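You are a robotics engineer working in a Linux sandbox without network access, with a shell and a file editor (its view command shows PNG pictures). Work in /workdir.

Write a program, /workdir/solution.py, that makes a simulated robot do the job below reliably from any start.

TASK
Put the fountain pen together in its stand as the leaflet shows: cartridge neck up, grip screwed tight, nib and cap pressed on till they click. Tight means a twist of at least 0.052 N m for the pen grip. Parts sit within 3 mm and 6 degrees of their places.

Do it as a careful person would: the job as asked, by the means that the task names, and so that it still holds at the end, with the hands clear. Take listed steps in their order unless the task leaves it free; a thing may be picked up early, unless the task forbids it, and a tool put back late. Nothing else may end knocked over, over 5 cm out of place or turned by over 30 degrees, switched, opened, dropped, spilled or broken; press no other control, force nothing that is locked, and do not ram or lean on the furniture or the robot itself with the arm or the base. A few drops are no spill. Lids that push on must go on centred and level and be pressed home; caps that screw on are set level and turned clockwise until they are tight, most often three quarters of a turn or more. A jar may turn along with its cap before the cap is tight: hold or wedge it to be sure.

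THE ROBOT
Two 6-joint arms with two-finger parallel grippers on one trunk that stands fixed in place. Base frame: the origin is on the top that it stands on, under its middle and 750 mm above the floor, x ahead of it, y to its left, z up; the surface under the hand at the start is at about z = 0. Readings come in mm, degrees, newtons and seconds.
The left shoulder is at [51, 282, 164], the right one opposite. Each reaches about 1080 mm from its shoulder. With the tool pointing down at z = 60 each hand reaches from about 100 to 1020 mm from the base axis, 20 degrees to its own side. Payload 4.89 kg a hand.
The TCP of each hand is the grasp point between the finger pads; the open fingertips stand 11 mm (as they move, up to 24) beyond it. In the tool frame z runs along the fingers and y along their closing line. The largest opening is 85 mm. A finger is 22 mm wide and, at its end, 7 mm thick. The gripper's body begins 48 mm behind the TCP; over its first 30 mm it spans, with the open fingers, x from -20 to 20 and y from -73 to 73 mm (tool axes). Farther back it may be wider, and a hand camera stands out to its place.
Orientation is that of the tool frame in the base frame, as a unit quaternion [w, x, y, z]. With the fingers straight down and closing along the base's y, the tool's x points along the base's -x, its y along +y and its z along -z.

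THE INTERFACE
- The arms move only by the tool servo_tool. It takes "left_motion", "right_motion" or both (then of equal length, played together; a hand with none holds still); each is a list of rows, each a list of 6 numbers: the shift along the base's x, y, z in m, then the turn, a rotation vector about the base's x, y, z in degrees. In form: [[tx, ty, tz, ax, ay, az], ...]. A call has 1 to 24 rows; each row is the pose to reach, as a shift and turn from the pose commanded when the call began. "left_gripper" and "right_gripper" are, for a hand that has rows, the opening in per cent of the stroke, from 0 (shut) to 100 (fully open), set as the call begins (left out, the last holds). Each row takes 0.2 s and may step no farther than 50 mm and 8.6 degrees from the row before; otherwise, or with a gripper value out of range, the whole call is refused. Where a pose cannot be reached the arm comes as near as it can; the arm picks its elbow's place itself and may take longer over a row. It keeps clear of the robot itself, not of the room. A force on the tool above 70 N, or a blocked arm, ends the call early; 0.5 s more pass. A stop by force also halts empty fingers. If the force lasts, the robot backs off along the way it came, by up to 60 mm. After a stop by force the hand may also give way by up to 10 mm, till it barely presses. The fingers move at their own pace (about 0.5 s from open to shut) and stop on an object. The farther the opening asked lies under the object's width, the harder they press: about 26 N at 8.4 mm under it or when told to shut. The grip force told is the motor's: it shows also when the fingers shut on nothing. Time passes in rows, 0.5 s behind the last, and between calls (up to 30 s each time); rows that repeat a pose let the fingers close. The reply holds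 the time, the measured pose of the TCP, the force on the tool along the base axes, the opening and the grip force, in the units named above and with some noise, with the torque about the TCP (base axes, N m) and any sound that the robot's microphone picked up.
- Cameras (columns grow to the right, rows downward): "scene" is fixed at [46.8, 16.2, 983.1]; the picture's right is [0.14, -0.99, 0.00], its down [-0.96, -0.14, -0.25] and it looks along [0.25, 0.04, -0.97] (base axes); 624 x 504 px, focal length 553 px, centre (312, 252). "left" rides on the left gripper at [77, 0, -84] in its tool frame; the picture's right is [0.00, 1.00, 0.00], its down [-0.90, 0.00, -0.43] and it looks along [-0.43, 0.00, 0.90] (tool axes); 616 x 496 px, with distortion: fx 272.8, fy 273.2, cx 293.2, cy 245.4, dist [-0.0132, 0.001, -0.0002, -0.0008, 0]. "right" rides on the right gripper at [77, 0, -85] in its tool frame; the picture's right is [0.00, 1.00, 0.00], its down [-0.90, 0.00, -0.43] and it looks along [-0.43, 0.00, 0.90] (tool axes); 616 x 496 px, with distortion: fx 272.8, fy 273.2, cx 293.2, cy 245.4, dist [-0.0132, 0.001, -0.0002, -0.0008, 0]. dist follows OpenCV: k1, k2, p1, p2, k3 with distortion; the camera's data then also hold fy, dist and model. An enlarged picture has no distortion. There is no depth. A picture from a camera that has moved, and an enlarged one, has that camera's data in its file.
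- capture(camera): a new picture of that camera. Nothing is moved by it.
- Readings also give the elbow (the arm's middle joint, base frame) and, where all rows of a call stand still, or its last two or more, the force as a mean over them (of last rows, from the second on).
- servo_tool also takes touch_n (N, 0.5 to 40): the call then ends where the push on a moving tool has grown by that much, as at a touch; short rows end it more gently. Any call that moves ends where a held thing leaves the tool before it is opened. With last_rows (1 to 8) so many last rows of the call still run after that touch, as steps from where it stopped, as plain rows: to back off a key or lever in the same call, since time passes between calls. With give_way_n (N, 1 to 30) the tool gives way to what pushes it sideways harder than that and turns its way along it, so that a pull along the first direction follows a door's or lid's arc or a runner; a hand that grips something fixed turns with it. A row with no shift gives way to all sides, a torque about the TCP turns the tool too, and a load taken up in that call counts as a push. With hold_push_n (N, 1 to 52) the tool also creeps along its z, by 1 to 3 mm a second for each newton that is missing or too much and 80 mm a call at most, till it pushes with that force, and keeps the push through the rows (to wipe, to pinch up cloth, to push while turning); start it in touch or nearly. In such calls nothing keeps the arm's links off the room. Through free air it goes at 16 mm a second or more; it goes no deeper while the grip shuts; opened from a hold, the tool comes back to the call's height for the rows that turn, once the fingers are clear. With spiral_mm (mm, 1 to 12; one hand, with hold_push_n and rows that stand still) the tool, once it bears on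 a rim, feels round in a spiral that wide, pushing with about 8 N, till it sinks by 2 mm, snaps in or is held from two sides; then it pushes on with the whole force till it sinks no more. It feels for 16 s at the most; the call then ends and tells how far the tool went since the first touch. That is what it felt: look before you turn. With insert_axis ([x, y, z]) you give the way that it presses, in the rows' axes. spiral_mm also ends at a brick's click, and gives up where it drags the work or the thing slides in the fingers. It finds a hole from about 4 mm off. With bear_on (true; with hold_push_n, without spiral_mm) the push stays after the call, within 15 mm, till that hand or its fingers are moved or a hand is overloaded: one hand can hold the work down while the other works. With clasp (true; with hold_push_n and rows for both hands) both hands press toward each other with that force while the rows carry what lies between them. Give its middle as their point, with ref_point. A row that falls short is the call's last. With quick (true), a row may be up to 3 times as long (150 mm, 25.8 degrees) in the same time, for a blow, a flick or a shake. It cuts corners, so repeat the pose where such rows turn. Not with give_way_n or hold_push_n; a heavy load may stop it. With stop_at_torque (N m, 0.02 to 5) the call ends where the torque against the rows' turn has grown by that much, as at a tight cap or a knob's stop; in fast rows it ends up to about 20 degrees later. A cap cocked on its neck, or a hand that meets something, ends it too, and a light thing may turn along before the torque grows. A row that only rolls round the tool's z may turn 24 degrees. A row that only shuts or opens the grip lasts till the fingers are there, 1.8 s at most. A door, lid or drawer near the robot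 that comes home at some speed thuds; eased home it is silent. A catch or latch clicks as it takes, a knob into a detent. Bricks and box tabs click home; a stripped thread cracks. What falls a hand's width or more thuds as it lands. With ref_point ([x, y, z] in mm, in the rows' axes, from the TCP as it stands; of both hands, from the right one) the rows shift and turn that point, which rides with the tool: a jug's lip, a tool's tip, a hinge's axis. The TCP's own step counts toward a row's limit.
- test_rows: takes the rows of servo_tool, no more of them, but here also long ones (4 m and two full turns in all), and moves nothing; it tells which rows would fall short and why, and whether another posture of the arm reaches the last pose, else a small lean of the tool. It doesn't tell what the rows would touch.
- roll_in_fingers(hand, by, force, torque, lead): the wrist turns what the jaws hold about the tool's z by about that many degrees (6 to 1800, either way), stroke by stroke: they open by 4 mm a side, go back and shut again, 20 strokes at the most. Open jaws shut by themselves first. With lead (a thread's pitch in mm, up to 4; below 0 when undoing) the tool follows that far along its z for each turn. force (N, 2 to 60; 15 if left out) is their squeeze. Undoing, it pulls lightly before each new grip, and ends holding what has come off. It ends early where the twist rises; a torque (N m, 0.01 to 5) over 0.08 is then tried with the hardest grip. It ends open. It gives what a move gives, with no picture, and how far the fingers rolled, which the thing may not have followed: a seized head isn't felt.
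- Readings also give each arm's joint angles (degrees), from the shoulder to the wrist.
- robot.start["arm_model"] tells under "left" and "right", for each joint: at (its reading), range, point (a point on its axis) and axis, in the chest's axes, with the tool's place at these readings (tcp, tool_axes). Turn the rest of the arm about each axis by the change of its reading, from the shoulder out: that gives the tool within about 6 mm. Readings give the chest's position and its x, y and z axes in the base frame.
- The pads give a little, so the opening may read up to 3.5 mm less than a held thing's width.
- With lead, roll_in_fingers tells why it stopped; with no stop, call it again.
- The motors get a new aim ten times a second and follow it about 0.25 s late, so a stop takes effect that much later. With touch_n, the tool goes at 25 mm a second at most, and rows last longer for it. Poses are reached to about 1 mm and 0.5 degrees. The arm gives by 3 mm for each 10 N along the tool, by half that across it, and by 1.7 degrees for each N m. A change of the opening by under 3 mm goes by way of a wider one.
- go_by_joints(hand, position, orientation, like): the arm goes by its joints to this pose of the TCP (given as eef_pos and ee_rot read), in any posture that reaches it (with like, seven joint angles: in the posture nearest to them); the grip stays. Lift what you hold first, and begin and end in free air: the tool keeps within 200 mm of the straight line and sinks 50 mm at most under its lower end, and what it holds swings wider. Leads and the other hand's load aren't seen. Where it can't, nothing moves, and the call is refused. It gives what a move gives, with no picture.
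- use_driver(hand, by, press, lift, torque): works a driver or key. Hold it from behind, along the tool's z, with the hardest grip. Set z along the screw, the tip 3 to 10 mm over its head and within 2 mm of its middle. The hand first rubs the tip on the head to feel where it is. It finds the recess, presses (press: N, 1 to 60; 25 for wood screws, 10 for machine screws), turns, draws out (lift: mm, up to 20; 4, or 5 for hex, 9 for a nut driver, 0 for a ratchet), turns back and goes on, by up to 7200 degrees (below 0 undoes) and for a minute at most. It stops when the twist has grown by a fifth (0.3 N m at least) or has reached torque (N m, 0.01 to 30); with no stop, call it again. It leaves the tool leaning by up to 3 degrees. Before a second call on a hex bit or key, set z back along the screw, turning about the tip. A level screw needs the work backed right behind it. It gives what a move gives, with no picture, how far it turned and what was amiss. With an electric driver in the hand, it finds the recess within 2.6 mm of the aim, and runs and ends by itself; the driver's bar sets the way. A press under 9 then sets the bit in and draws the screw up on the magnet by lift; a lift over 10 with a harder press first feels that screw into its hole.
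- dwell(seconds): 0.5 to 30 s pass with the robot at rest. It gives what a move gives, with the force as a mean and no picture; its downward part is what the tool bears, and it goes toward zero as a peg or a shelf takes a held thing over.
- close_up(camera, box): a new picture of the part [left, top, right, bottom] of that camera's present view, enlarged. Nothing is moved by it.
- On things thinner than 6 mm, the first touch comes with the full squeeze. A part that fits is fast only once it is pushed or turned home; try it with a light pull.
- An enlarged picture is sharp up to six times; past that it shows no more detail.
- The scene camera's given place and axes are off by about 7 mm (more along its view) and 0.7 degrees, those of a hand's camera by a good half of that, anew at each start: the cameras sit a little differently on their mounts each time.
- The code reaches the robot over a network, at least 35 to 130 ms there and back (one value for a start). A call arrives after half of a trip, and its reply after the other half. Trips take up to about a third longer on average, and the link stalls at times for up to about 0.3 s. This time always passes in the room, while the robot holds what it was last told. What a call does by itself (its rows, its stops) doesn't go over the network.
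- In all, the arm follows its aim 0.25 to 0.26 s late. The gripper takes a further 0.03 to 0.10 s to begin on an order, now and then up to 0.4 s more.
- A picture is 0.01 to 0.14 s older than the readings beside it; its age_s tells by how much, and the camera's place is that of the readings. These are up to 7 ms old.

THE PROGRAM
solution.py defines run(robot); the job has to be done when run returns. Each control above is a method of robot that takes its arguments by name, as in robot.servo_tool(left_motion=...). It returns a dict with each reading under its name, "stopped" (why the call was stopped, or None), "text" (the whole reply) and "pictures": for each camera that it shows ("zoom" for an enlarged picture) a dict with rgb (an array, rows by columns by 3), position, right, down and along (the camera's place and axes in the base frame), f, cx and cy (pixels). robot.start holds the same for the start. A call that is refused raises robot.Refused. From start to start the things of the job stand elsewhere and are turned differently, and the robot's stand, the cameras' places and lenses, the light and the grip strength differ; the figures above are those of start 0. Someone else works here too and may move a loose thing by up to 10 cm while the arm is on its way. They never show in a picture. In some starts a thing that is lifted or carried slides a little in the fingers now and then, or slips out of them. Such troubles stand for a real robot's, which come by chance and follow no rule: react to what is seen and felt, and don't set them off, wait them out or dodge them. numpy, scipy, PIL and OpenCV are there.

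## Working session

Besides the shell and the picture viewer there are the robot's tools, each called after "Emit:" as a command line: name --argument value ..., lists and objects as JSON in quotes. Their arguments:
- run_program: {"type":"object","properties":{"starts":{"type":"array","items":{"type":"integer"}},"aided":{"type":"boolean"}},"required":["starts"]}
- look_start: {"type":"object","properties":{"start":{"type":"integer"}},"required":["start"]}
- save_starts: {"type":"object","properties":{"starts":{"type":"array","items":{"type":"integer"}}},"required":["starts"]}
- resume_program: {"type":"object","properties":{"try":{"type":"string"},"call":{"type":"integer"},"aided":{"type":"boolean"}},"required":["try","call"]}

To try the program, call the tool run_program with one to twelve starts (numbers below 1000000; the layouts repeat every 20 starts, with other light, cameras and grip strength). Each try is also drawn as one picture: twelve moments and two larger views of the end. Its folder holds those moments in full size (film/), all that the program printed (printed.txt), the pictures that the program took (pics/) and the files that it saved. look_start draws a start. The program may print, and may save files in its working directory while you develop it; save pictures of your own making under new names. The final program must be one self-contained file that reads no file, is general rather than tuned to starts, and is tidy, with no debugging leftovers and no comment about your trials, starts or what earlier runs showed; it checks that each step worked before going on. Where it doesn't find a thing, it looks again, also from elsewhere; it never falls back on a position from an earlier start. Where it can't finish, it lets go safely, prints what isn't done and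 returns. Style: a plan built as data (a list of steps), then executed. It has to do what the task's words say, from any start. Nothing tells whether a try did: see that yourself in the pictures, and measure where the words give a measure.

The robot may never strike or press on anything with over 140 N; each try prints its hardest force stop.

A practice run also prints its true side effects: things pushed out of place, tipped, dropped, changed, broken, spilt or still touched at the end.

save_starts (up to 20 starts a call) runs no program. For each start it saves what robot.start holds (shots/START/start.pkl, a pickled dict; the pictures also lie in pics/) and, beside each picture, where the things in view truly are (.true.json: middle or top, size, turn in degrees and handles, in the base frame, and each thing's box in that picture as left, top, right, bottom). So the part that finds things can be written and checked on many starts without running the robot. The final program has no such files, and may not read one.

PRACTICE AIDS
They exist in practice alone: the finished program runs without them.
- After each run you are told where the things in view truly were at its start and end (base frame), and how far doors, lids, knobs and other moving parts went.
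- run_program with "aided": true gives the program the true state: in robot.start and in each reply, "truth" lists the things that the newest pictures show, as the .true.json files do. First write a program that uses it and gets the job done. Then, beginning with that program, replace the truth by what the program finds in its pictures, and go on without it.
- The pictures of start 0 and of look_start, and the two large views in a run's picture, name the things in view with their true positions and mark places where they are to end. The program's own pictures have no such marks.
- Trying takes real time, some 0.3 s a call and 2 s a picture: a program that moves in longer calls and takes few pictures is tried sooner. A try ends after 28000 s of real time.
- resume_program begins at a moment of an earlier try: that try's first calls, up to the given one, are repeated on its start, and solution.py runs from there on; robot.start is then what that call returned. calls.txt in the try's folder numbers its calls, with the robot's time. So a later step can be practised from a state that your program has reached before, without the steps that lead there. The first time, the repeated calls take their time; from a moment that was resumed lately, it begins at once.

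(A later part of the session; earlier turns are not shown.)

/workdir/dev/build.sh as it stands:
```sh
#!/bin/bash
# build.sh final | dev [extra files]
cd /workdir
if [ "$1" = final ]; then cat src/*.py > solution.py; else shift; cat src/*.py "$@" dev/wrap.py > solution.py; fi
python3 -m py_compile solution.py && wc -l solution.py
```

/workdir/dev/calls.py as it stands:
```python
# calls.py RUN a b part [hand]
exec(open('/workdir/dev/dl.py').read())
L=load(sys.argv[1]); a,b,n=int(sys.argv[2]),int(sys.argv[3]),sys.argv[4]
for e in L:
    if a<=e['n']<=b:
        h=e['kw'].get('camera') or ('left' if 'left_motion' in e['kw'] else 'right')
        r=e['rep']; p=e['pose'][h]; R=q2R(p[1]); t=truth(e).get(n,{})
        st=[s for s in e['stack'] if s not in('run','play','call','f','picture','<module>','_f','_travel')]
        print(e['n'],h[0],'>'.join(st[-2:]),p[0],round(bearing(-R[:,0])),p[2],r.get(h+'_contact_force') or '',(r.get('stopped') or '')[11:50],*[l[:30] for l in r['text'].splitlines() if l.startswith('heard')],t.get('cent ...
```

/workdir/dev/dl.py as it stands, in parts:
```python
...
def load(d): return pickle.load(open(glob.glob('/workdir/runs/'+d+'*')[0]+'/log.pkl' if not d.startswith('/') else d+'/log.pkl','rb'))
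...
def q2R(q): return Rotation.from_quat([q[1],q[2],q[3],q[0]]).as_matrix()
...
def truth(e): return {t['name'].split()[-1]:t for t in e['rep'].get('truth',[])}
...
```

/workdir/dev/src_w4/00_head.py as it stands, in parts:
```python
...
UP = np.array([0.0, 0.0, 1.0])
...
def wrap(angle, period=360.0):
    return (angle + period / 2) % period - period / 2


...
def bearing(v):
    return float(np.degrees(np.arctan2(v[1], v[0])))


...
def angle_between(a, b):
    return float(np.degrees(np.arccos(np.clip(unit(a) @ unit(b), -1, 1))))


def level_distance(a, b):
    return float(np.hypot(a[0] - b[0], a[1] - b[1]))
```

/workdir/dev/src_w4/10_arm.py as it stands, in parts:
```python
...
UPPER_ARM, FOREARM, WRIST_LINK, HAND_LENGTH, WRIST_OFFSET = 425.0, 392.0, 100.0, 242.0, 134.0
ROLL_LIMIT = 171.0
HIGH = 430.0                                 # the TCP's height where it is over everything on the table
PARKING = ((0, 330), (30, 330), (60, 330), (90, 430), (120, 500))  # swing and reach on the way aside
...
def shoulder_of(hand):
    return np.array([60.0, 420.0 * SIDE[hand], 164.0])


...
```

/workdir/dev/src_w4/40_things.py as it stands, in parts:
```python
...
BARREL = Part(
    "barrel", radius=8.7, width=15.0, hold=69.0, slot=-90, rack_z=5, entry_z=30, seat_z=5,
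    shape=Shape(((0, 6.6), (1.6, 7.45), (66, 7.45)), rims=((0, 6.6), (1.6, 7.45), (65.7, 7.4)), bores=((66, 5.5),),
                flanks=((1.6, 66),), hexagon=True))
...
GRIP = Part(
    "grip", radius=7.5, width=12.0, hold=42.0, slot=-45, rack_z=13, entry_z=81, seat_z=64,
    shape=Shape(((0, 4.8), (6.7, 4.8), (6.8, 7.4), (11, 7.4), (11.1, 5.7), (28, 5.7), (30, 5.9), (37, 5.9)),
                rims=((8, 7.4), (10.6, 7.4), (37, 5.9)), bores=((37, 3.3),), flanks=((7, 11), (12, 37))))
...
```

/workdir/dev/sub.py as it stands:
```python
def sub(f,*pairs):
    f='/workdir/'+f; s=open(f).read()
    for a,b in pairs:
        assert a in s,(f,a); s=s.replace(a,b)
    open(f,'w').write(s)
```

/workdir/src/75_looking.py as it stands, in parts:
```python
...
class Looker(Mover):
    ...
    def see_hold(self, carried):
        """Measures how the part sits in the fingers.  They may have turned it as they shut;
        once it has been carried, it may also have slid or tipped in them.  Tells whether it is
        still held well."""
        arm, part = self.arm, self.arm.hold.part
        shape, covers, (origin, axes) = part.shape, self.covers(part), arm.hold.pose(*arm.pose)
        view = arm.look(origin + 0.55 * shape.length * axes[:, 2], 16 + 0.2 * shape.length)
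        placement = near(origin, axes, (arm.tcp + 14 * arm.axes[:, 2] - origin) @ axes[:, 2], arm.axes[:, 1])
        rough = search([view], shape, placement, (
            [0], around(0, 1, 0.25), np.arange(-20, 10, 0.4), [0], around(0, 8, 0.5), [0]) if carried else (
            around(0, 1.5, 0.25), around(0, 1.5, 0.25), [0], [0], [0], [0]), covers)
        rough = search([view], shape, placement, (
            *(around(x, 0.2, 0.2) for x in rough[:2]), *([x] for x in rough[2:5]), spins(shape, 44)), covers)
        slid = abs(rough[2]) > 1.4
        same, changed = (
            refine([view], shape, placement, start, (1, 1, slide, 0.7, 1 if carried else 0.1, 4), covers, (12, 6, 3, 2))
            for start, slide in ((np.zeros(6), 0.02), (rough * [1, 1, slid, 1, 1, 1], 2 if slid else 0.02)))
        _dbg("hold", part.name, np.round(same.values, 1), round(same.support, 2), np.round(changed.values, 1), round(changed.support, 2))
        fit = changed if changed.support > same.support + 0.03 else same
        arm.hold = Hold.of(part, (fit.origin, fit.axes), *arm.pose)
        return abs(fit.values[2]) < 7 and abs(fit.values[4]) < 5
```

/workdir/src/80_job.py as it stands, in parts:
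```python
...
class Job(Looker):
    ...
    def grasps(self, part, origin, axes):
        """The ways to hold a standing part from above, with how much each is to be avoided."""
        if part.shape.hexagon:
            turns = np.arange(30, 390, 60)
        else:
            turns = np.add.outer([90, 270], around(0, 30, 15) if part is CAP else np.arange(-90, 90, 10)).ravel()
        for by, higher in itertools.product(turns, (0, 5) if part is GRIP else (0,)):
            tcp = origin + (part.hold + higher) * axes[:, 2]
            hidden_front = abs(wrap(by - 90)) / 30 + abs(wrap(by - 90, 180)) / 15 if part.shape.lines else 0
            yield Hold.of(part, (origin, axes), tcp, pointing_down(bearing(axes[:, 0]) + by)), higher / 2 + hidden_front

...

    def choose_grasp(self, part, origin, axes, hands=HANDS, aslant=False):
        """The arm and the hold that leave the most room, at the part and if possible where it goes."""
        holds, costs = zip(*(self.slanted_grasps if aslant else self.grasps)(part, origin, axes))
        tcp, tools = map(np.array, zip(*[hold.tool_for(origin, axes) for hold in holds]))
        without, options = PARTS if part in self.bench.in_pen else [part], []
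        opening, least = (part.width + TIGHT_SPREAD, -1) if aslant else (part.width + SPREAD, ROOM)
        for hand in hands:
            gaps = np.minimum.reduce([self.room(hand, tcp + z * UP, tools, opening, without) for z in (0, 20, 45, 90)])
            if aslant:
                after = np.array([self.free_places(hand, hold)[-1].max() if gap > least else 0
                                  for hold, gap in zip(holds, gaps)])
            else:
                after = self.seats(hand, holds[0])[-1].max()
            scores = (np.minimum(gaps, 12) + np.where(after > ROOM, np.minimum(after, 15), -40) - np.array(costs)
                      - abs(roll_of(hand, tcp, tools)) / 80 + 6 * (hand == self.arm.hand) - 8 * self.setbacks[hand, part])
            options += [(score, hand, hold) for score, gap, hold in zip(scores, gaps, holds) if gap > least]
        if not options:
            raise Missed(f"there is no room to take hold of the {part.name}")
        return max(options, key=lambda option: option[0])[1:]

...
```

View /workdir/runs/027_start2/film.png

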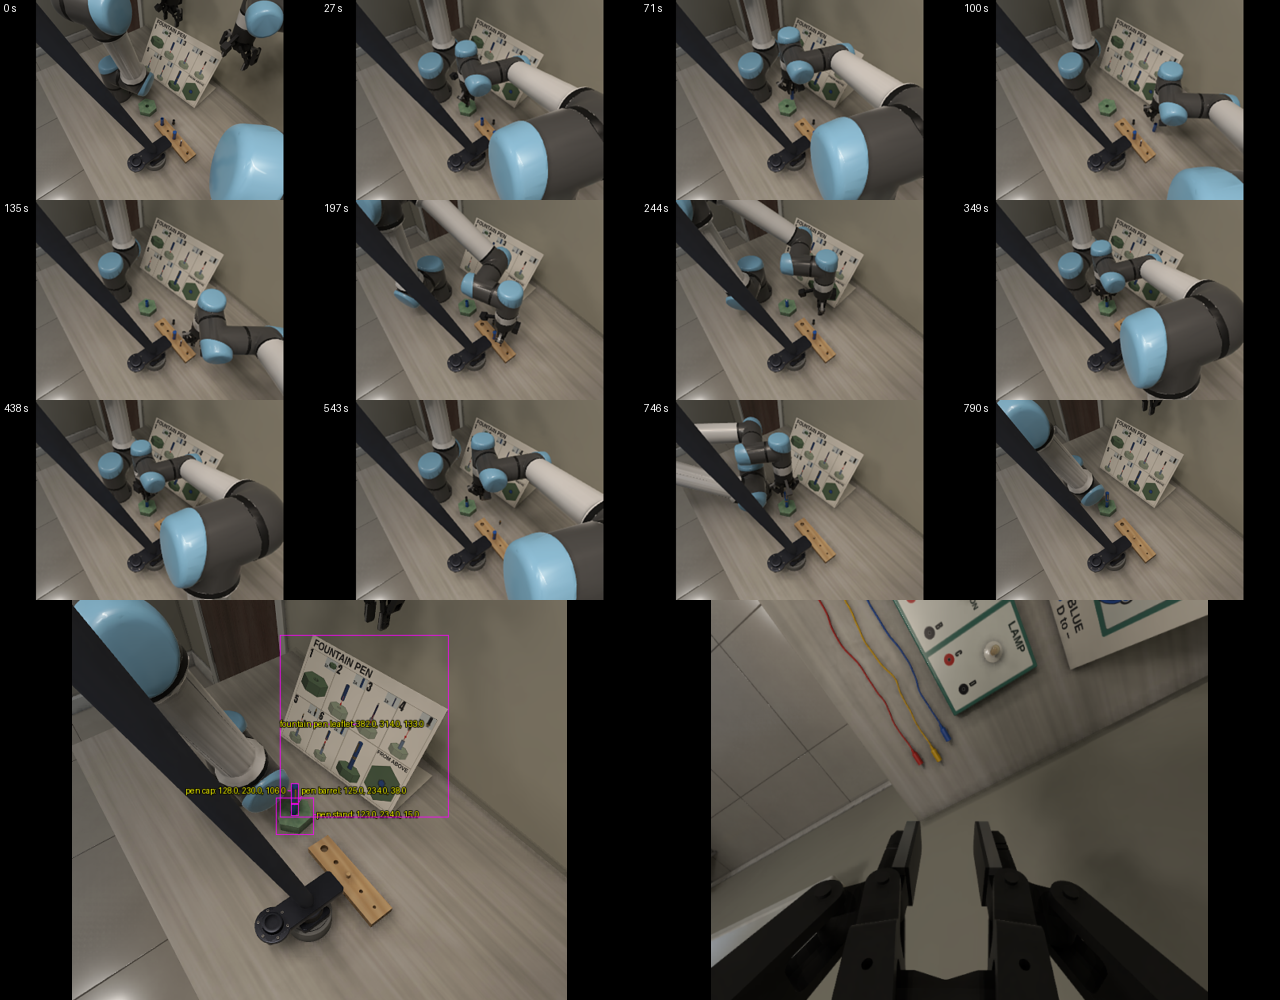

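```bash
cd /workdir && python3 dev/rep.py 027 2>&1 | sed 's/np.float..//g' | cut -c1-420; python3 dev/rep.py 020 | cut -c1-22 | paste - - - -;  python3 dev/rep.py 022 | cut -c1-22 | paste - - - -; grep -n "TROUBLE\|hold barrel" runs/027_start9/dbg.txt runs/027_start12/dbg.txt | tr -s ' ' | cut -c5-150 | head -20
```

```text
1 {'right', 'left'} taps {} weak {'stan': 0.0, 'grip': 0.11, 'cart': 0.11, 'nib': 0.54, 'nibH': 0.55, 'cap': 0.02} #416 cap slid [ 0.2 -0.3  0.3  0.  19.4] #424 cap slid [ 0.4 -0.8 -0.7  0.  20.1] #426 cap slid [ 0.3 -0.8 -0.8  0.  20.1] #428 cap slid [ 0.2 -0.7 -0.5  0.  20.1] #430 cap slid [ 0.1 -0.4 -0.7  0.  20.1] #432 cap slid [ 0.6 -0.5 -0.9  0.  20.1]
2 {'right', 'left'} taps {} weak {'stan': 0.0, 'grip': 0.04, 'cart': 0.09, 'gripH': 0.65, 'nib': 0.24, 'nibH': 0.59, 'cap': 0.11} #306 stopped in row 9 (right hand): the held thing left the tool; the commanded pose is now the measured one #451 cap slid [  0.4  -0.2   1.1   0.  -15.7] #453 cap slid [  0.2   0.    0.9   0.  -15.7] #455 cap slid [  0.    0.3   0.7   0.  -15.7]
5 {'right', 'left'} taps {'cap': 2} weak {'stan': 0.0, 'grip': 0.09, 'cart': 0.14, 'nibH': 0.6, 'cap': 0.14, 'capH': 0.63}
9 {'right', 'left'} taps {'cap': 3} weak {'stan': 0.0, 'grip': 0.0, 'barr': 0.09, 'nib': 0.64, 'nibH': 0.53, 'cap': 0.03} #134 grip moved [-13. -19.] #232 cartridge slid [-0.1 -1.2 -0.4  0.  -9.1] #306 grip moved [ 38. 121.] #510 cap slid [ -0.3   0.1  -0.2   0.  -17.6] #523 cap slid [  0.4   0.6  -0.2   0.  -17.9] #525 cap slid [  0.5   0.8  -0.6   0.  -17.9] #527 cap slid [  0.3   0.9   0.    0.  -17.9] #529 cap sl
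12 {'right', 'left'} taps {'cap': 2} weak {'stan': 0.0, 'grip': 0.12, 'barr': 0.07, 'cart': 0.19, 'nib': 0.54, 'nibH': 0.56, 'cap': 0.02} #40 stopped in row 9 (right hand): the held thing left the tool; the commanded pose is now the measured one #111 stopped in row 7 (left hand): the held thing left the tool; the commanded pose is now the measured one #508 nib slid [ -0.4   0.1   0.7   0.  -23.4] #516 nib slid [  0.3
16 {'right', 'left'} taps {'cap': 1} weak {'stan': 0.0, 'grip': 0.11, 'cart': 0.34, 'nibH': 0.52, 'cap': 0.0}
3 {'right'} taps {'cap	4 {'left', 'right'} ta	8 {'right'} taps {'cap	9 {'right'} taps {} we
13 {'right'} taps {'ba	15 {'left', 'right'} t	16 {'left', 'right'} t	17 {'left', 'right'} t
18 {'right'} taps {'ca	30 {'right'} taps {} w	31 {'left', 'right'} t	32 {'left', 'right'} t
4 {'right', 'left'} ta	15 {'right', 'left'} t	34 {'right'} taps {} w	35 {'right', 'left'} t
36 {'right', 'left'} t	37 {'right', 'left'} t	38 {'right'} taps {} w	39 {'right', 'left'} t
40 {'right'} taps {} w	41 {'right'} taps {'ba	42 {'right'} taps {'ca	43 {'right'} taps {} w
/027_start9/dbg.txt:6:#40 t79 hold barrel [ 0. -0.2 0. 0.1 0. 0.5] 0.86 [ 0. -0.2 0. 0.1 0. 0.5] 0.86
/027_start9/dbg.txt:8:#43 t86 TROUBLE the barrel has slipped out of the fingers
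/027_start9/dbg.txt:18:#91 t197 TROUBLE the barrel has slipped out of the fingers
/027_start9/dbg.txt:27:#128 t281 TROUBLE the barrel has slipped out of the fingers
/027_start9/dbg.txt:39:#201 t440 hold barrel [ 0. 0.3 -0. 0.1 -0. -0.4] 0.87 [ 0. 0.3 -0. 0.1 -0. -1. ] 0.86
/027_start9/dbg.txt:40:#206 t448 hold barrel [ 0.8 -0.1 0. 0. 0.6 -1.2] 0.87 [ 0.8 -0.1 0. 0. 0.6 -1.2] 0.87
/027_start9/dbg.txt:53:#246 t511 TROUBLE the grip is not where it was
/027_start9/dbg.txt:92:#428 t854 TROUBLE the stand is not where it was
/027_start9/dbg.txt:110:#481 t940 TROUBLE the cap is not where it was
/027_start12/dbg.txt:6:#37 t83 hold barrel [ 0.2 0.1 -0. 0.1 0. 2.9] 0.87 [ 0.2 0.1 -0. 0.2 0. 3.5] 0.82
/027_start12/dbg.txt:8:#40 t90 TROUBLE the barrel has slipped out of the fingers
/027_start12/dbg.txt:19:#108 t242 hold barrel [ 0.1 0.4 -0. -0.1 0. 0.1] 0.89 [ 0.1 0.4 -0. -0.1 0. 0.1] 0.89
/027_start12/dbg.txt:20:#111 t248 TROUBLE the barrel has slipped out of the fingers
/027_start12/dbg.txt:31:#170 t374 TROUBLE the barrel is not where it was
/027_start12/dbg.txt:42:#230 t504 hold barrel [ 0.1 -0.6 -0. 0.2 0. -1.7] 0.84 [ 0.1 -0.6 -0. 0.2 0. -1.5] 0.84
/027_start12/dbg.txt:43:#232 t509 TROUBLE the barrel has slipped out of the fingers
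/027_start12/dbg.txt:50:#264 t568 hold barrel [-0.2 0.1 -0. 0.1 -0. 0.4] 0.82 [-0.2 0.1 -0. 0.1 -0. 0.5] 0.81
/027_start12/dbg.txt:51:#269 t574 hold barrel [ 0.1 -0.1 -0. -0.1 0. 1. ] 0.9 [ 0.1 -0.1 -0. -0.1 0. 1. ] 0.89
/027_start12/dbg.txt:56:#283 t597 TROUBLE the cartridge is not where it was
/027_start12/dbg.txt:67:#328 t680 TROUBLE the grip is not where it was
```

```bash
cd /workdir && for a in "9 39 43" "9 85 91" "9 121 128" "12 36 40" "12 107 111" "12 229 232"; do set -- $a; python3 dev/calls.py 027_start$1 $2 $3 barrel | cut -c1-190; echo; done; python3 - <<'E'
import sys
sys.argv=['x']
exec(open('/workdir/dev/dl.py').read())
seen=set()
for d in sorted(glob.glob('/workdir/runs/02[012]_*')):
    n=int(d.split('start')[-1])%20
    if n in seen: continue
    seen.add(n); L=load(d); T={}; H=[]
    for e in L:
        if 'pic' in e: T.update(truth(e))
        if 'close_on' in e['stack'] and 'take' in e['stack']: H.append('L' if 'left_motion' in e['kw'] else 'R')
    print(n,T['stand']['centre'][:2],round(level_distance(T['stand']['centre'],shoulder_of('left'))),''.join(H),end=' | ')
E
```

```text
39 r take>close_on [190.3, -1.3, 73.9] 51 14.9 [-0.5, -0.9, 0.6]  [191.0, -1.0, 38.0] 0 -99.0
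40 r see_hold>look [190.3, -1.3, 73.9] 51 14.9   [191.0, -1.0, 38.0] 0 -99.0
41 r rise>follow [190.8, -1.4, 103.3] 51 14.9 [0.6, -0.5, -0.4]  [191.0, -1.0, 67.0] 0 -99.0
42 r rise>follow [190.4, -1.2, 165.7] 51 14.9 [0.1, -0.7, 0.4]  [190.0, -1.0, 130.0] 0 -99.0
43 r travel>follow [79.5, 175.7, 165.1] 101 0.0 [-0.8, -0.6, 0.2]  [121.0, 95.0, 8.0] 90 -9.0

85 r travel>follow [299.6, -58.2, 118.9] -8 24.4 [-0.2, -0.4, 0.5]  [292.0, -46.0, 8.0] 90 30.0
86 r travel>follow [306.0, -68.7, 119.6] -60 24.4 [0.2, -0.1, -0.1]  [292.0, -46.0, 8.0] 90 30.0
87 r take_aslant>follow [305.6, -69.0, 49.1] -60 24.4 [0.5, 0.2, -0.8]  [292.0, -46.0, 8.0] 90 30.0
88 r take_aslant>shift [305.3, -69.0, 26.9] -60 24.4 [0.0, 0.6, -0.7]  [292.0, -46.0, 8.0] 90 30.0
89 r settle>shift [305.8, -68.9, 25.4] -60 24.4 [-0.2, 0.0, -1.0]  [292.0, -46.0, 8.0] 90 30.0
90 r take_aslant>close_on [305.9, -68.9, 25.4] -60 17.2 [-0.2, -0.5, 0.5]  [292.0, -46.0, 8.0] 90 30.0
91 r rise>follow [305.7, -69.0, 56.1] -60 0.0 [-0.1, 1.3, -0.3]  [291.0, -45.0, 8.0] 90 29.0

121 r travel>follow [307.2, -72.6, 124.5] -19 23.8 [0.2, -0.6, -0.3]  [291.0, -45.0, 8.0] 90 29.0
122 r travel>follow [302.8, -69.4, 118.7] -61 23.8 [0.2, 1.1, 0.5]  [291.0, -45.0, 8.0] 90 29.0
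123 r take_aslant>follow [304.7, -68.8, 51.1] -61 23.8 [0.0, -0.2, 0.3]  [291.0, -45.0, 8.0] 90 29.0
124 r take_aslant>shift [303.7, -68.9, 27.5] -61 23.8 [-0.2, 0.2, -0.5]  [291.0, -45.0, 8.0] 90 29.0
125 r settle>shift [303.7, -68.9, 25.5] -61 23.8 [0.7, -0.4, 0.1]  [291.0, -45.0, 8.0] 90 29.0
126 r take_aslant>close_on [303.7, -68.9, 25.5] -61 17.3 [-1.2, 0.2, -0.2]  [291.0, -45.0, 8.0] 90 29.0
127 r rise>follow [304.2, -68.9, 55.8] -61 17.3 [0.5, 1.0, 0.2]  [291.0, -45.0, 38.0] 90 29.0
128 r rise>follow [302.9, -69.4, 124.0] -61 4.9 [0.2, -0.4, 0.2]  [294.0, -64.0, 26.0] 125 -150.0

36 r take>close_on [204.0, -37.6, 73.7] 56 15.3 [0.0, -0.2, 0.0]  [204.0, -37.0, 38.0] 0 -93.0
37 r see_hold>look [204.0, -37.6, 73.7] 56 15.3   [204.0, -37.0, 38.0] 0 -93.0
38 r rise>follow [204.9, -37.8, 103.3] 56 15.3 [0.2, -0.4, -0.5]  [205.0, -37.0, 68.0] 0 -93.0
39 r rise>follow [202.1, -36.9, 165.6] 56 15.3 [-0.5, -0.3, -1.2]  [202.0, -36.0, 130.0] 0 -93.0
40 r travel>follow [207.4, 140.0, 165.0] 65 0.1 [-0.1, -0.4, 0.1] row 9 (right hand): the held thing left [236.0, 130.0, 8.0] 90 -125.0

107 l take>close_on [230.7, 49.7, 69.0] -21 14.8 [0.0, 1.0, 0.9]  [231.0, 50.0, 33.0] 0 129.0
108 l see_hold>look [230.7, 49.7, 69.0] -21 14.8   [231.0, 50.0, 33.0] 0 129.0
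109 l rise>follow [230.5, 51.0, 98.6] -21 14.8 [0.0, 0.0, -0.3]  [231.0, 51.0, 64.0] 0 129.0
110 l rise>follow [230.7, 48.4, 165.3] -21 14.8 [-0.5, -0.3, -0.4]  [231.0, 48.0, 131.0] 0 129.0
111 l travel>follow [190.3, 163.2, 164.8] -7 0.0 [-0.2, -0.3, -0.1] row 7 (left hand): the held thing left  heard: thud [242.0, 52.0, 8.0] 90 -49.0

229 r take>close_on [229.0, 48.3, 69.6] 64 15.0 [0.2, -0.8, 0.3]  [229.0, 49.0, 33.0] 0 95.0
230 r see_hold>look [229.0, 48.3, 69.6] 64 15.0   [229.0, 49.0, 33.0] 0 95.0
231 r rise>follow [228.2, 47.9, 99.2] 64 15.0 [0.1, 0.3, -0.6]  [228.0, 49.0, 63.0] 0 95.0
232 r rise>follow [229.0, 49.4, 166.4] 64 0.0 [0.3, 0.5, -0.8]  [228.0, 51.0, 33.0] 0 94.0

13 [107.0, 206.0] 219 RRRRR | 15 [139.0, 123.0] 307 RRRLL | 16 [174.0, 163.0] 281 RRRLL | 17 [160.0, 80.0] 354 RRRLL | 18 [132.0, 250.0] 185 RRRRR | 3 [333.0, 172.0] 369 RRRRR | 10 [176.0, 193.0] 255 RRRRR | 11 [108.0, 104.0] 320 RRLLL | 12 [172.0, 222.0] 227 RRLLL | 4 [275.0, 204.0] 305 RRRLL | 8 [77.0, 219.0] 202 RRRRR | 9 [49.0, 193.0] 227 RRRRR | 14 [147.0, 272.0] 172 RRR | 19 [143.0, 46.0] 383 RRRLL | 0 [245.0, 183.0] 301 RRRRR | 1 [126.0, 137.0] 291 RRRRR | 2 [126.0, 235.0] 196 RRRRR | 
```

```bash
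cd /workdir && cat > dev/slides.py <<'E'
# every change of a part's place in the fingers, from the truth
exec(open('/workdir/dev/dl.py').read())
tot=Counter()
for d in sorted(sum([glob.glob('/workdir/runs/'+p+'*') for p in sys.argv[1:]],[])):
    if not os.path.exists(d+'/log.pkl'): continue
    L=load(d); out=[]; ref=None
    for e in L:
        if e['call']!='servo_tool': continue
        h='left' if 'left_motion' in e['kw'] else 'right'; p=e['pose'][h]; tcp,R=np.array(p[0]),q2R(p[1]); T=truth(e)
        rel=lambda t:np.r_[(np.array(t['centre'])-tcp)@R,t['tilt'],t['yaw']-bearing(-R[:,0])]
        if 'close_on' in e['stack']:
            c=[(np.linalg.norm(np.array(t['centre'])-tcp),n) for n,t in T.items() if n in('barrel','cartridge','grip','nib','cap')]
            ref=None
            if c and 'fetch' in e['stack'] and 'take' in e['stack'] and p[2]>3: n=min(c)[1]; ref=rel(T[n]); tot[n]+=1
        elif ref is not None:
            if 'feel_in' in e['stack'] or 'let_go' in e['stack'] or 'set_down' in e['stack'] or '_travel' in e['stack'] and e['kw'].get(h+'_gripper'): ref=None; continue
            if p[2]<3: out.append(f"{n[:4]}#{e['n']} OUT"); ref=None; continue
            if n in T:
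                x=rel(T[n]); dx=x-ref; dx[4]=wrap(dx[4])
                if abs(dx[:3]).max()>2 or abs(dx[3])>1 or abs(dx[4])>5: out.append(f"{n[:4]}#{e['n']} z{dx[2]:.0f} x{dx[0]:.0f} t{dx[3]:.0f} y{dx[4]:.0f}"); ref=x
    if out: print(d.split('/')[-1],'; '.join(out))
print(dict(tot))
E
python3 dev/slides.py 01[4-9] 02
```

```text
016_start5 cart#72 z-0 x1 t2 y0; cart#76 z0 x-0 t-2 y-0
017_start8 cart#72 z0 x-0 t2 y-0
020_start17 nib#218 z-0 x1 t-1 y22
020_start32 nib#227 z-0 x-0 t-2 y1
020_start9 nib#205 z-0 x-0 t0 y23
021_start33 grip#94 z0 x-0 t0 y9
022_start15 barr#37 z10 x-0 t1 y3
022_start34 grip#88 OUT
022_start4 barr#37 z-2 x-0 t0 y1; nib#261 z-0 x-0 t-2 y-1; cap#290 z0 x0 t0 y-26
022_start41 barr#35 z-4 x-0 t0 y0; barr#38 z-0 x1 t2 y0; nib#192 z0 x0 t2 y12; cap#227 z-0 x0 t-1 y-19
022_start42 barr#36 z2 x-1 t0 y2; nib#208 z1 x-0 t1 y-37
023_start0 grip#39 z115 x-42 t0 y10; grip#41 z-36 x-137 t0 y-7; grip#43 z-1 x3 t0 y1; grip#44 z-20 x-0 t0 y1; grip#45 z-26 x1 t0 y0; barr#54 z97 x47 t0 y-19; barr#56 z-46 x-193 t0 y-1; barr#59 z-14 x-0 t0 y-0; barr#60 z-25 x-0 t0 y0; cart#67 z134 x73 t90 y18; cart#69 z-56 x-24 t0 y60; cart#71 z-3 x0 t0 y-1; cart#72 z-7 x0 t0 y0; cart#73 z-32 x1 t0 y-0; cap#81 z149 x-46 t90 y163; cap#83 z-102 x22 t0 y0; cap#86 z-6 x0 t0 y-0; cap#87 z-32 x-0 t0 y0; nib#96 z74 x-6 t2 y1; nib#99 z196 x195 t-3 y-2; nib#101 z-4 x-274 t0 y0; nib#103 z0 x2 t0 y-0; nib#105 z42 x285 t0 y0; nib#107 z-44 x-359 t0 y-0; nib#109 z87 x156 t0 y0; nib#111 z-326 x75 t0 y-0; nib#114 z-2 x-47 t0 y0; nib#117 z-1 x-43 t0 y-0; nib#120 z2 x71 t0 y1; nib#123 z1 x-36 t0 y-1
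023_start21 grip#42 z121 x15 t92 y-167; grip#44 z-32 x68 t-1 y18; grip#46 z-0 x-0 t0 y3; grip#47 z-18 x2 t0 y0; grip#48 z-28 x-1 t0 y0; barr#57 z96 x-1 t-1 y-5; barr#59 z-45 x-150 t0 y117; barr#62 z-13 x-0 t0 y0; barr#63 z-28 x1 t0 y0; barr#65 z1 x-0 t0 y-0; cart#71 z102 x49 t0 y-4; cart#73 z-56 x-58 t0 y60; cart#75 z-2 x1 t0 y-1; cart#76 z-10 x1 t0 y-0; cart#77 z-30 x-0 t0 y0; cap#86 z132 x67 t90 y161; cap#88 z-82 x-9 t0 y-179; cap#91 z-9 x-2 t0 y-2; cap#92 z-32 x1 t0 y0; nib#100 z55 x2 t1 y-4; nib#103 z162 x297 t-1 y4; nib#107 z101 x-271 t0 y-0; nib#109 z-67 x288 t0 y0; nib#113 z124 x-194 t0 y0; nib#115 z-348 x-26 t0 y-0; nib#118 z-7 x-80 t0 y-0
023_start24 grip#37 z128 x58 t93 y-144; grip#39 z-39 x-195 t-1 y12; grip#42 z-19 x-4 t0 y-1; grip#43 z-25 x-1 t0 y0; barr#56 z97 x48 t0 y18; barr#58 z-48 x-236 t0 y1; barr#60 z-0 x4 t0 y0; barr#61 z-13 x-2 t0 y-0; barr#62 z-25 x-0 t0 y0; cart#71 z101 x43 t1 y-3; cart#73 z-59 x-42 t-1 y60; cap#86 z147 x-47 t90 y-1; cap#88 z243 x137 t0 y-11; cap#89 z8 x921 t0 y109; cap#90 z-10 x56 t0 y10; cap#91 z4 x-878 t0 y-138; cap#92 z2 x-98 t0 y18; cap#93 z-282 x-154 t0 y20; cap#95 z-53 x97 t0 y145; cap#96 z-5 x35 t0 y14; cap#98 z110 x-135 t0 y-80; cap#100 z-107 x157 t0 y-153; cap#101 z-4 x12 t0 y-7; cap#103 z111 x31 t0 y-81; cap#105 z-83 x-291 t0 y114; cap#106 z-33 x120 t0 y38; cap#108 z-2 x-3 t0 y-1; cap#109 z-9 x-3 t0 y-0; cap#110 z-32 x1 t0 y0; nib#118 z61 x-3 t73 y18; nib#121 z210 x224 t17 y61; nib#125 z23 x-280 t0 y-0; nib#127 z15 x296 t0 y-0; nib#131 z65 x-210 t0 y0; nib#133 z-339 x-45 t0 y1
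023_start3 grip#37 z113 x48 t0 y-1; grip#39 z-39 x-161 t-1 y-35; grip#42 z-20 x-0 t0 y-1; grip#43 z-27 x-1 t0 y0; barr#56 z96 x54 t-1 y2; barr#58 z-45 x-235 t0 y1; barr#61 z-14 x1 t0 y-0; barr#62 z-26 x1 t0 y0; cart#70 z80 x51 t1 y-7; cart#72 z-56 x-69 t-1 y60; cart#75 z-8 x0 t0 y-1; cart#76 z-32 x-0 t0 y0; cap#83 z136 x1 t90 y139; cap#85 z-86 x-62 t0 y1; cap#88 z-10 x1 t0 y-0; cap#89 z-33 x-0 t0 y0; cap#91 z1 x1 t0 y-0; nib#97 z97 x-24 t90 y60; nib#100 z238 x161 t0 y5; nib#102 z-68 x-298 t0 y0; nib#104 z-1 x-0 t0 y0; nib#106 z105 x313 t0 y-0; nib#108 z-106 x-390 t0 y-0; nib#110 z107 x162 t0 y0; nib#112 z-313 x79 t0 y-0; nib#115 z-2 x-21 t0 y1; nib#118 z3 x-3 t0 y-1; nib#121 z-1 x39 t0 y-0; nib#124 z0 x2 t0 y1
023_start42 grip#39 z115 x-18 t1 y13; grip#41 z-38 x-50 t-1 y-60; grip#43 z-1 x-4 t0 y-1; grip#44 z-17 x-0 t0 y-0; grip#45 z-26 x0 t0 y0; barr#52 z109 x74 t69 y-0; barr#54 z-44 x-244 t0 y-48; barr#57 z-15 x2 t0 y-0; barr#58 z-26 x-1 t0 y0; cart#65 z137 x85 t90 y-62; cart#67 z-59 x-117 t0 y110; cart#70 z-11 x0 t0 y0; cart#71 z-30 x1 t0 y0; cap#80 z141 x59 t96 y-19; cap#82 z-89 x-6 t-6 y-4; cap#84 z-3 x-6 t0 y-1; cap#85 z-7 x-0 t0 y0; cap#86 z-33 x-0 t0 y0; nib#94 z89 x14 t91 y-85; nib#97 z136 x307 t0 y1; nib#99 z117 x-281 t0 y0; nib#101 z-2 x-5 t0 y-0; nib#103 z-79 x306 t0 y-0; nib#105 z78 x-379 t0 y-0; nib#107 z58 x173 t0 y0; nib#109 z-358 x-72 t0 y-0; nib#112 z1 x-21 t0 y1; nib#115 z0 x20 t0 y-1; nib#118 z1 x-85 t0 y0; nib#121 z0 x42 t0 y0
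023_start45 grip#59 z2 x-0 t0 y9; grip#60 z81 x-56 t0 y-12; grip#62 z287 x276 t0 y-88; grip#63 z1 x805 t0 y-109; grip#64 z-11 x26 t0 y-11; grip#65 z8 x-753 t0 y139; grip#66 z3 x-84 t0 y-19; grip#67 z-310 x-78 t0 y-34; grip#70 z-21 x2 t0 y-1; grip#71 z-26 x-1 t0 y0; grip#75 z-0 x0 t0 y0; barr#84 z96 x25 t0 y4; barr#86 z-46 x-270 t0 y-9; barr#88 z-3 x1 t0 y-0; barr#89 z-7 x0 t0 y1; barr#90 z-27 x-1 t0 y-0; cart#99 z103 x42 t1 y15; cart#101 z-59 x63 t-1 y70; cart#103 z0 x-2 t0 y-0; cart#104 z-10 x1 t0 y-0; cart#105 z-31 x-1 t0 y0; cap#110 z-0 x-0 t0 y-24; cap#113 z136 x-46 t91 y-10; cap#115 z-85 x110 t-1 y-179; cap#117 z1 x3 t0 y-0; cap#118 z-6 x-0 t0 y-0; cap#119 z-21 x1 t0 y0
023_start6 grip#42 z125 x53 t93 y-167; grip#44 z-33 x-13 t0 y45; grip#46 z-1 x-6 t0 y-3; grip#47 z-20 x-3 t0 y-1; grip#48 z-28 x0 t0 y0; barr#57 z123 x-62 t90 y-127; barr#59 z-45 x-216 t0 y-56; barr#62 z-16 x2 t0 y1; barr#63 z-26 x0 t0 y-0; barr#65 z2 x1 t0 y0; cart#71 z112 x61 t90 y-48; cart#73 z-56 x-73 t0 y60; cart#76 z-10 x-2 t0 y-1; cart#77 z-30 x-1 t0 y0; cap#86 z89 x-7 t90 y-126; cap#88 z-58 x10 t0 y1; cap#90 z-1 x6 t0 y1; cap#91 z-10 x0 t0 y0; cap#92 z-33 x1 t0 y0; nib#101 z2 x-1 t0 y23; nib#102 z118 x-6 t0 y1; nib#105 z107 x335 t0 y2; nib#109 z120 x-287 t0 y-1; nib#111 z-88 x306 t0 y0; nib#115 z141 x-209 t0 y-0; nib#117 z-358 x-107 t0 y1; nib#120 z1 x38 t0 y-0; nib#123 z-1 x-9 t0 y-1; nib#126 z2 x-17 t0 y1; nib#129 z-5 x-23 t0 y-1
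023_start8 grip#41 z106 x15 t31 y-22; grip#43 z-18 x-45 t62 y-43; grip#45 z2 x-2 t0 y1; grip#46 z-19 x-1 t0 y-0; grip#47 z-28 x1 t0 y0; barr#55 z76 x29 t0 y-2; barr#57 z-47 x-176 t0 y-50; barr#59 z1 x0 t0 y-0; barr#60 z-10 x-1 t0 y0; barr#61 z-25 x1 t0 y-0; barr#63 z-3 x-1 t0 y0; cart#71 z121 x26 t59 y111; cart#73 z-46 x67 t31 y116; cart#75 z0 x4 t0 y-1; cart#76 z-9 x-0 t0 y-0; cart#77 z-31 x1 t0 y0; cap#85 z112 x-24 t90 y136; cap#87 z-81 x36 t0 y0; cap#89 z-0 x4 t0 y2; cap#90 z-10 x2 t0 y0; cap#91 z-33 x-0 t0 y0; nib#99 z81 x-12 t25 y15; nib#102 z154 x318 t66 y-9; nib#104 z100 x-279 t0 y1; nib#106 z2 x-2 t0 y-1; nib#108 z-67 x299 t0 y1; nib#110 z60 x-373 t0 y0; nib#112 z67 x171 t0 y-1; nib#114 z-360 x-23 t0 y0; nib#117 z4 x-81 t0 y-0; nib#120 z60 x-91 t0 y0; nib#123 z-63 x86 t0 y-1; nib#126 z3 x6 t0 y0
024_start3 barr#153 z15 x1 t3 y1; barr#157 z-0 x0 t4 y0
025_start6 nib#489 OUT
026_start0 barr#93 z3 x0 t0 y-2
026_start14 nib#419 z0 x-0 t-2 y0
027_start1 barr#42 z-2 x2 t25 y1; nib#313 z-1 x0 t25 y-0; nib#317 z0 x-0 t0 y27; cap#413 z0 x0 t0 y19
027_start12 barr#40 OUT; barr#111 OUT; barr#232 OUT; nib#477 z-0 x0 t0 y-19; nib#480 z0 x-0 t25 y-20; nib#505 z1 x-0 t0 y-23; cap#558 z-0 x0 t0 y20
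027_start16 barr#43 z0 x0 t24 y2; nib#332 z-0 x0 t25 y1
027_start2 barr#40 z1 x-1 t25 y2; nib#279 z-0 x0 t-1 y-15; nib#282 z-1 x-0 t25 y2; nib#305 z-0 x1 t0 y23; nib#306 OUT
027_start5 barr#43 z-1 x0 t25 y2; nib#341 z-0 x1 t24 y0
027_start9 barr#43 OUT; cart#229 z-0 x0 t0 y-9; nib#430 z-0 x-1 t24 y-8; cap#506 z0 x0 t0 y-18
{'barrel': 76, 'cartridge': 60, 'grip': 57, 'nib': 57, 'cap': 48}
```

```bash
cd /workdir && python3 - <<'E'
import sys
sys.argv=['x']
exec(open('/workdir/dev/dl.py').read())
for d in sorted(glob.glob('/workdir/runs/02[567]*')):
    if not os.path.exists(d+'/log.pkl'): continue
    L=load(d); out=[]
    for i,e in enumerate(L):
        if 'close_on' in e['stack'] and ('take_aslant' in e['stack'] or 'take_lying' in e['stack']):
            h='left' if 'left_motion' in e['kw'] else 'right'; res='?'
            for f in L[i:]:
                if 'let_go' in f['stack']: res='ok' if 'set_down' in f['stack'] else 'FAIL'; break
            out.append(f"{e['note'].split()[2][:4]} {round(angle_between(q2R(e['pose'][h][1])[:,2],-UP))}° w{e['pose'][h][2]} {res}")
    if out: print(d.split('/')[-1],out)
E
python3 - <<'E'
exec(open('/workdir/dev/sub.py').read())
sub('src/40_things.py',('width=15.0, hold=69.0','width=15.0, hold=57.0'))
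sub('src/80_job.py',('itertools.product(turns, (0, 5) if part is GRIP else (0,))','itertools.product(turns, {BARREL: (0, 12), GRIP: (0, 5)}.get(part, (0,)))'),
('''        for hand in hands:
            gaps =''','''        for hand in filter(lambda hand: self.may_handle(hand, part), hands):
            gaps ='''),
('6 * (hand == self.arm.hand)','10 * (hand == self.arm.hand)'),
('''    def choose_grasp(''','''    def may_handle(self, hand, part):
        """Whether an arm can swing in and out past the pen, with this part on it, without its shoulder brushing it."""
        return (part.seat_z + part.shape.length < SHOULDER_UNDERSIDE
                or level_distance(shoulder_of(hand), self.bench.stand) > SHOULDER_SWEEP)

    def choose_grasp('''))
sub('src/10_arm.py',('''ROLL_LIMIT = 171.0
''','''SHOULDER_SWEEP, SHOULDER_UNDERSIDE = 218.0, 95.0  # the room that the shoulder takes as the arm swings
ROLL_LIMIT = 171.0
'''))
sub('src/75_looking.py',('np.arange(-20, 10, 0.4)','np.arange(-30, 10, 0.4)'))
E
```

```text
025_start6 ['grip 35° w0.0 FAIL', 'grip 46° w11.8 ok']
026_start0 ['barr 30° w17.0 ok', 'grip 2° w13.8 ok', 'grip 45° w12.0 ok', 'nib 0° w8.7 ok', 'nib 60° w8.7 ok']
026_start11 ['barr 30° w17.2 ok', 'grip 48° w12.2 ok', 'cap 45° w17.2 ok']
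026_start14 ['grip 34° w12.9 ok']
026_start17 ['cart 1° w7.1 ok', 'cart 0° w7.2 ok', 'cart 30° w6.9 FAIL', 'cart 29° w7.3 ok', 'grip 4° w14.8 FAIL', 'grip 5° w14.8 FAIL', 'grip 5° w14.6 ok', 'grip 0° w12.2 ok', 'grip 0° w11.6 ok', 'grip 0° w11.7 FAIL']
026_start8 ['cart 29° w7.1 ok']
027_start1 ['grip 60° w0.0 FAIL']
027_start12 ['barr 30° w17.3 ok', 'barr 0° w17.4 ok', 'barr 45° w17.3 ok', 'barr 45° w17.3 ok']
027_start9 ['barr 0° w17.4 ok', 'barr 45° w17.2 FAIL', 'barr 45° w17.3 FAIL', 'barr 0° w17.0 ok', 'barr 45° w17.2 ok', 'grip 33° w11.8 ok']
```

```bash
cd /workdir && dev/build.sh dev
```

```text
1855 solution.py
```

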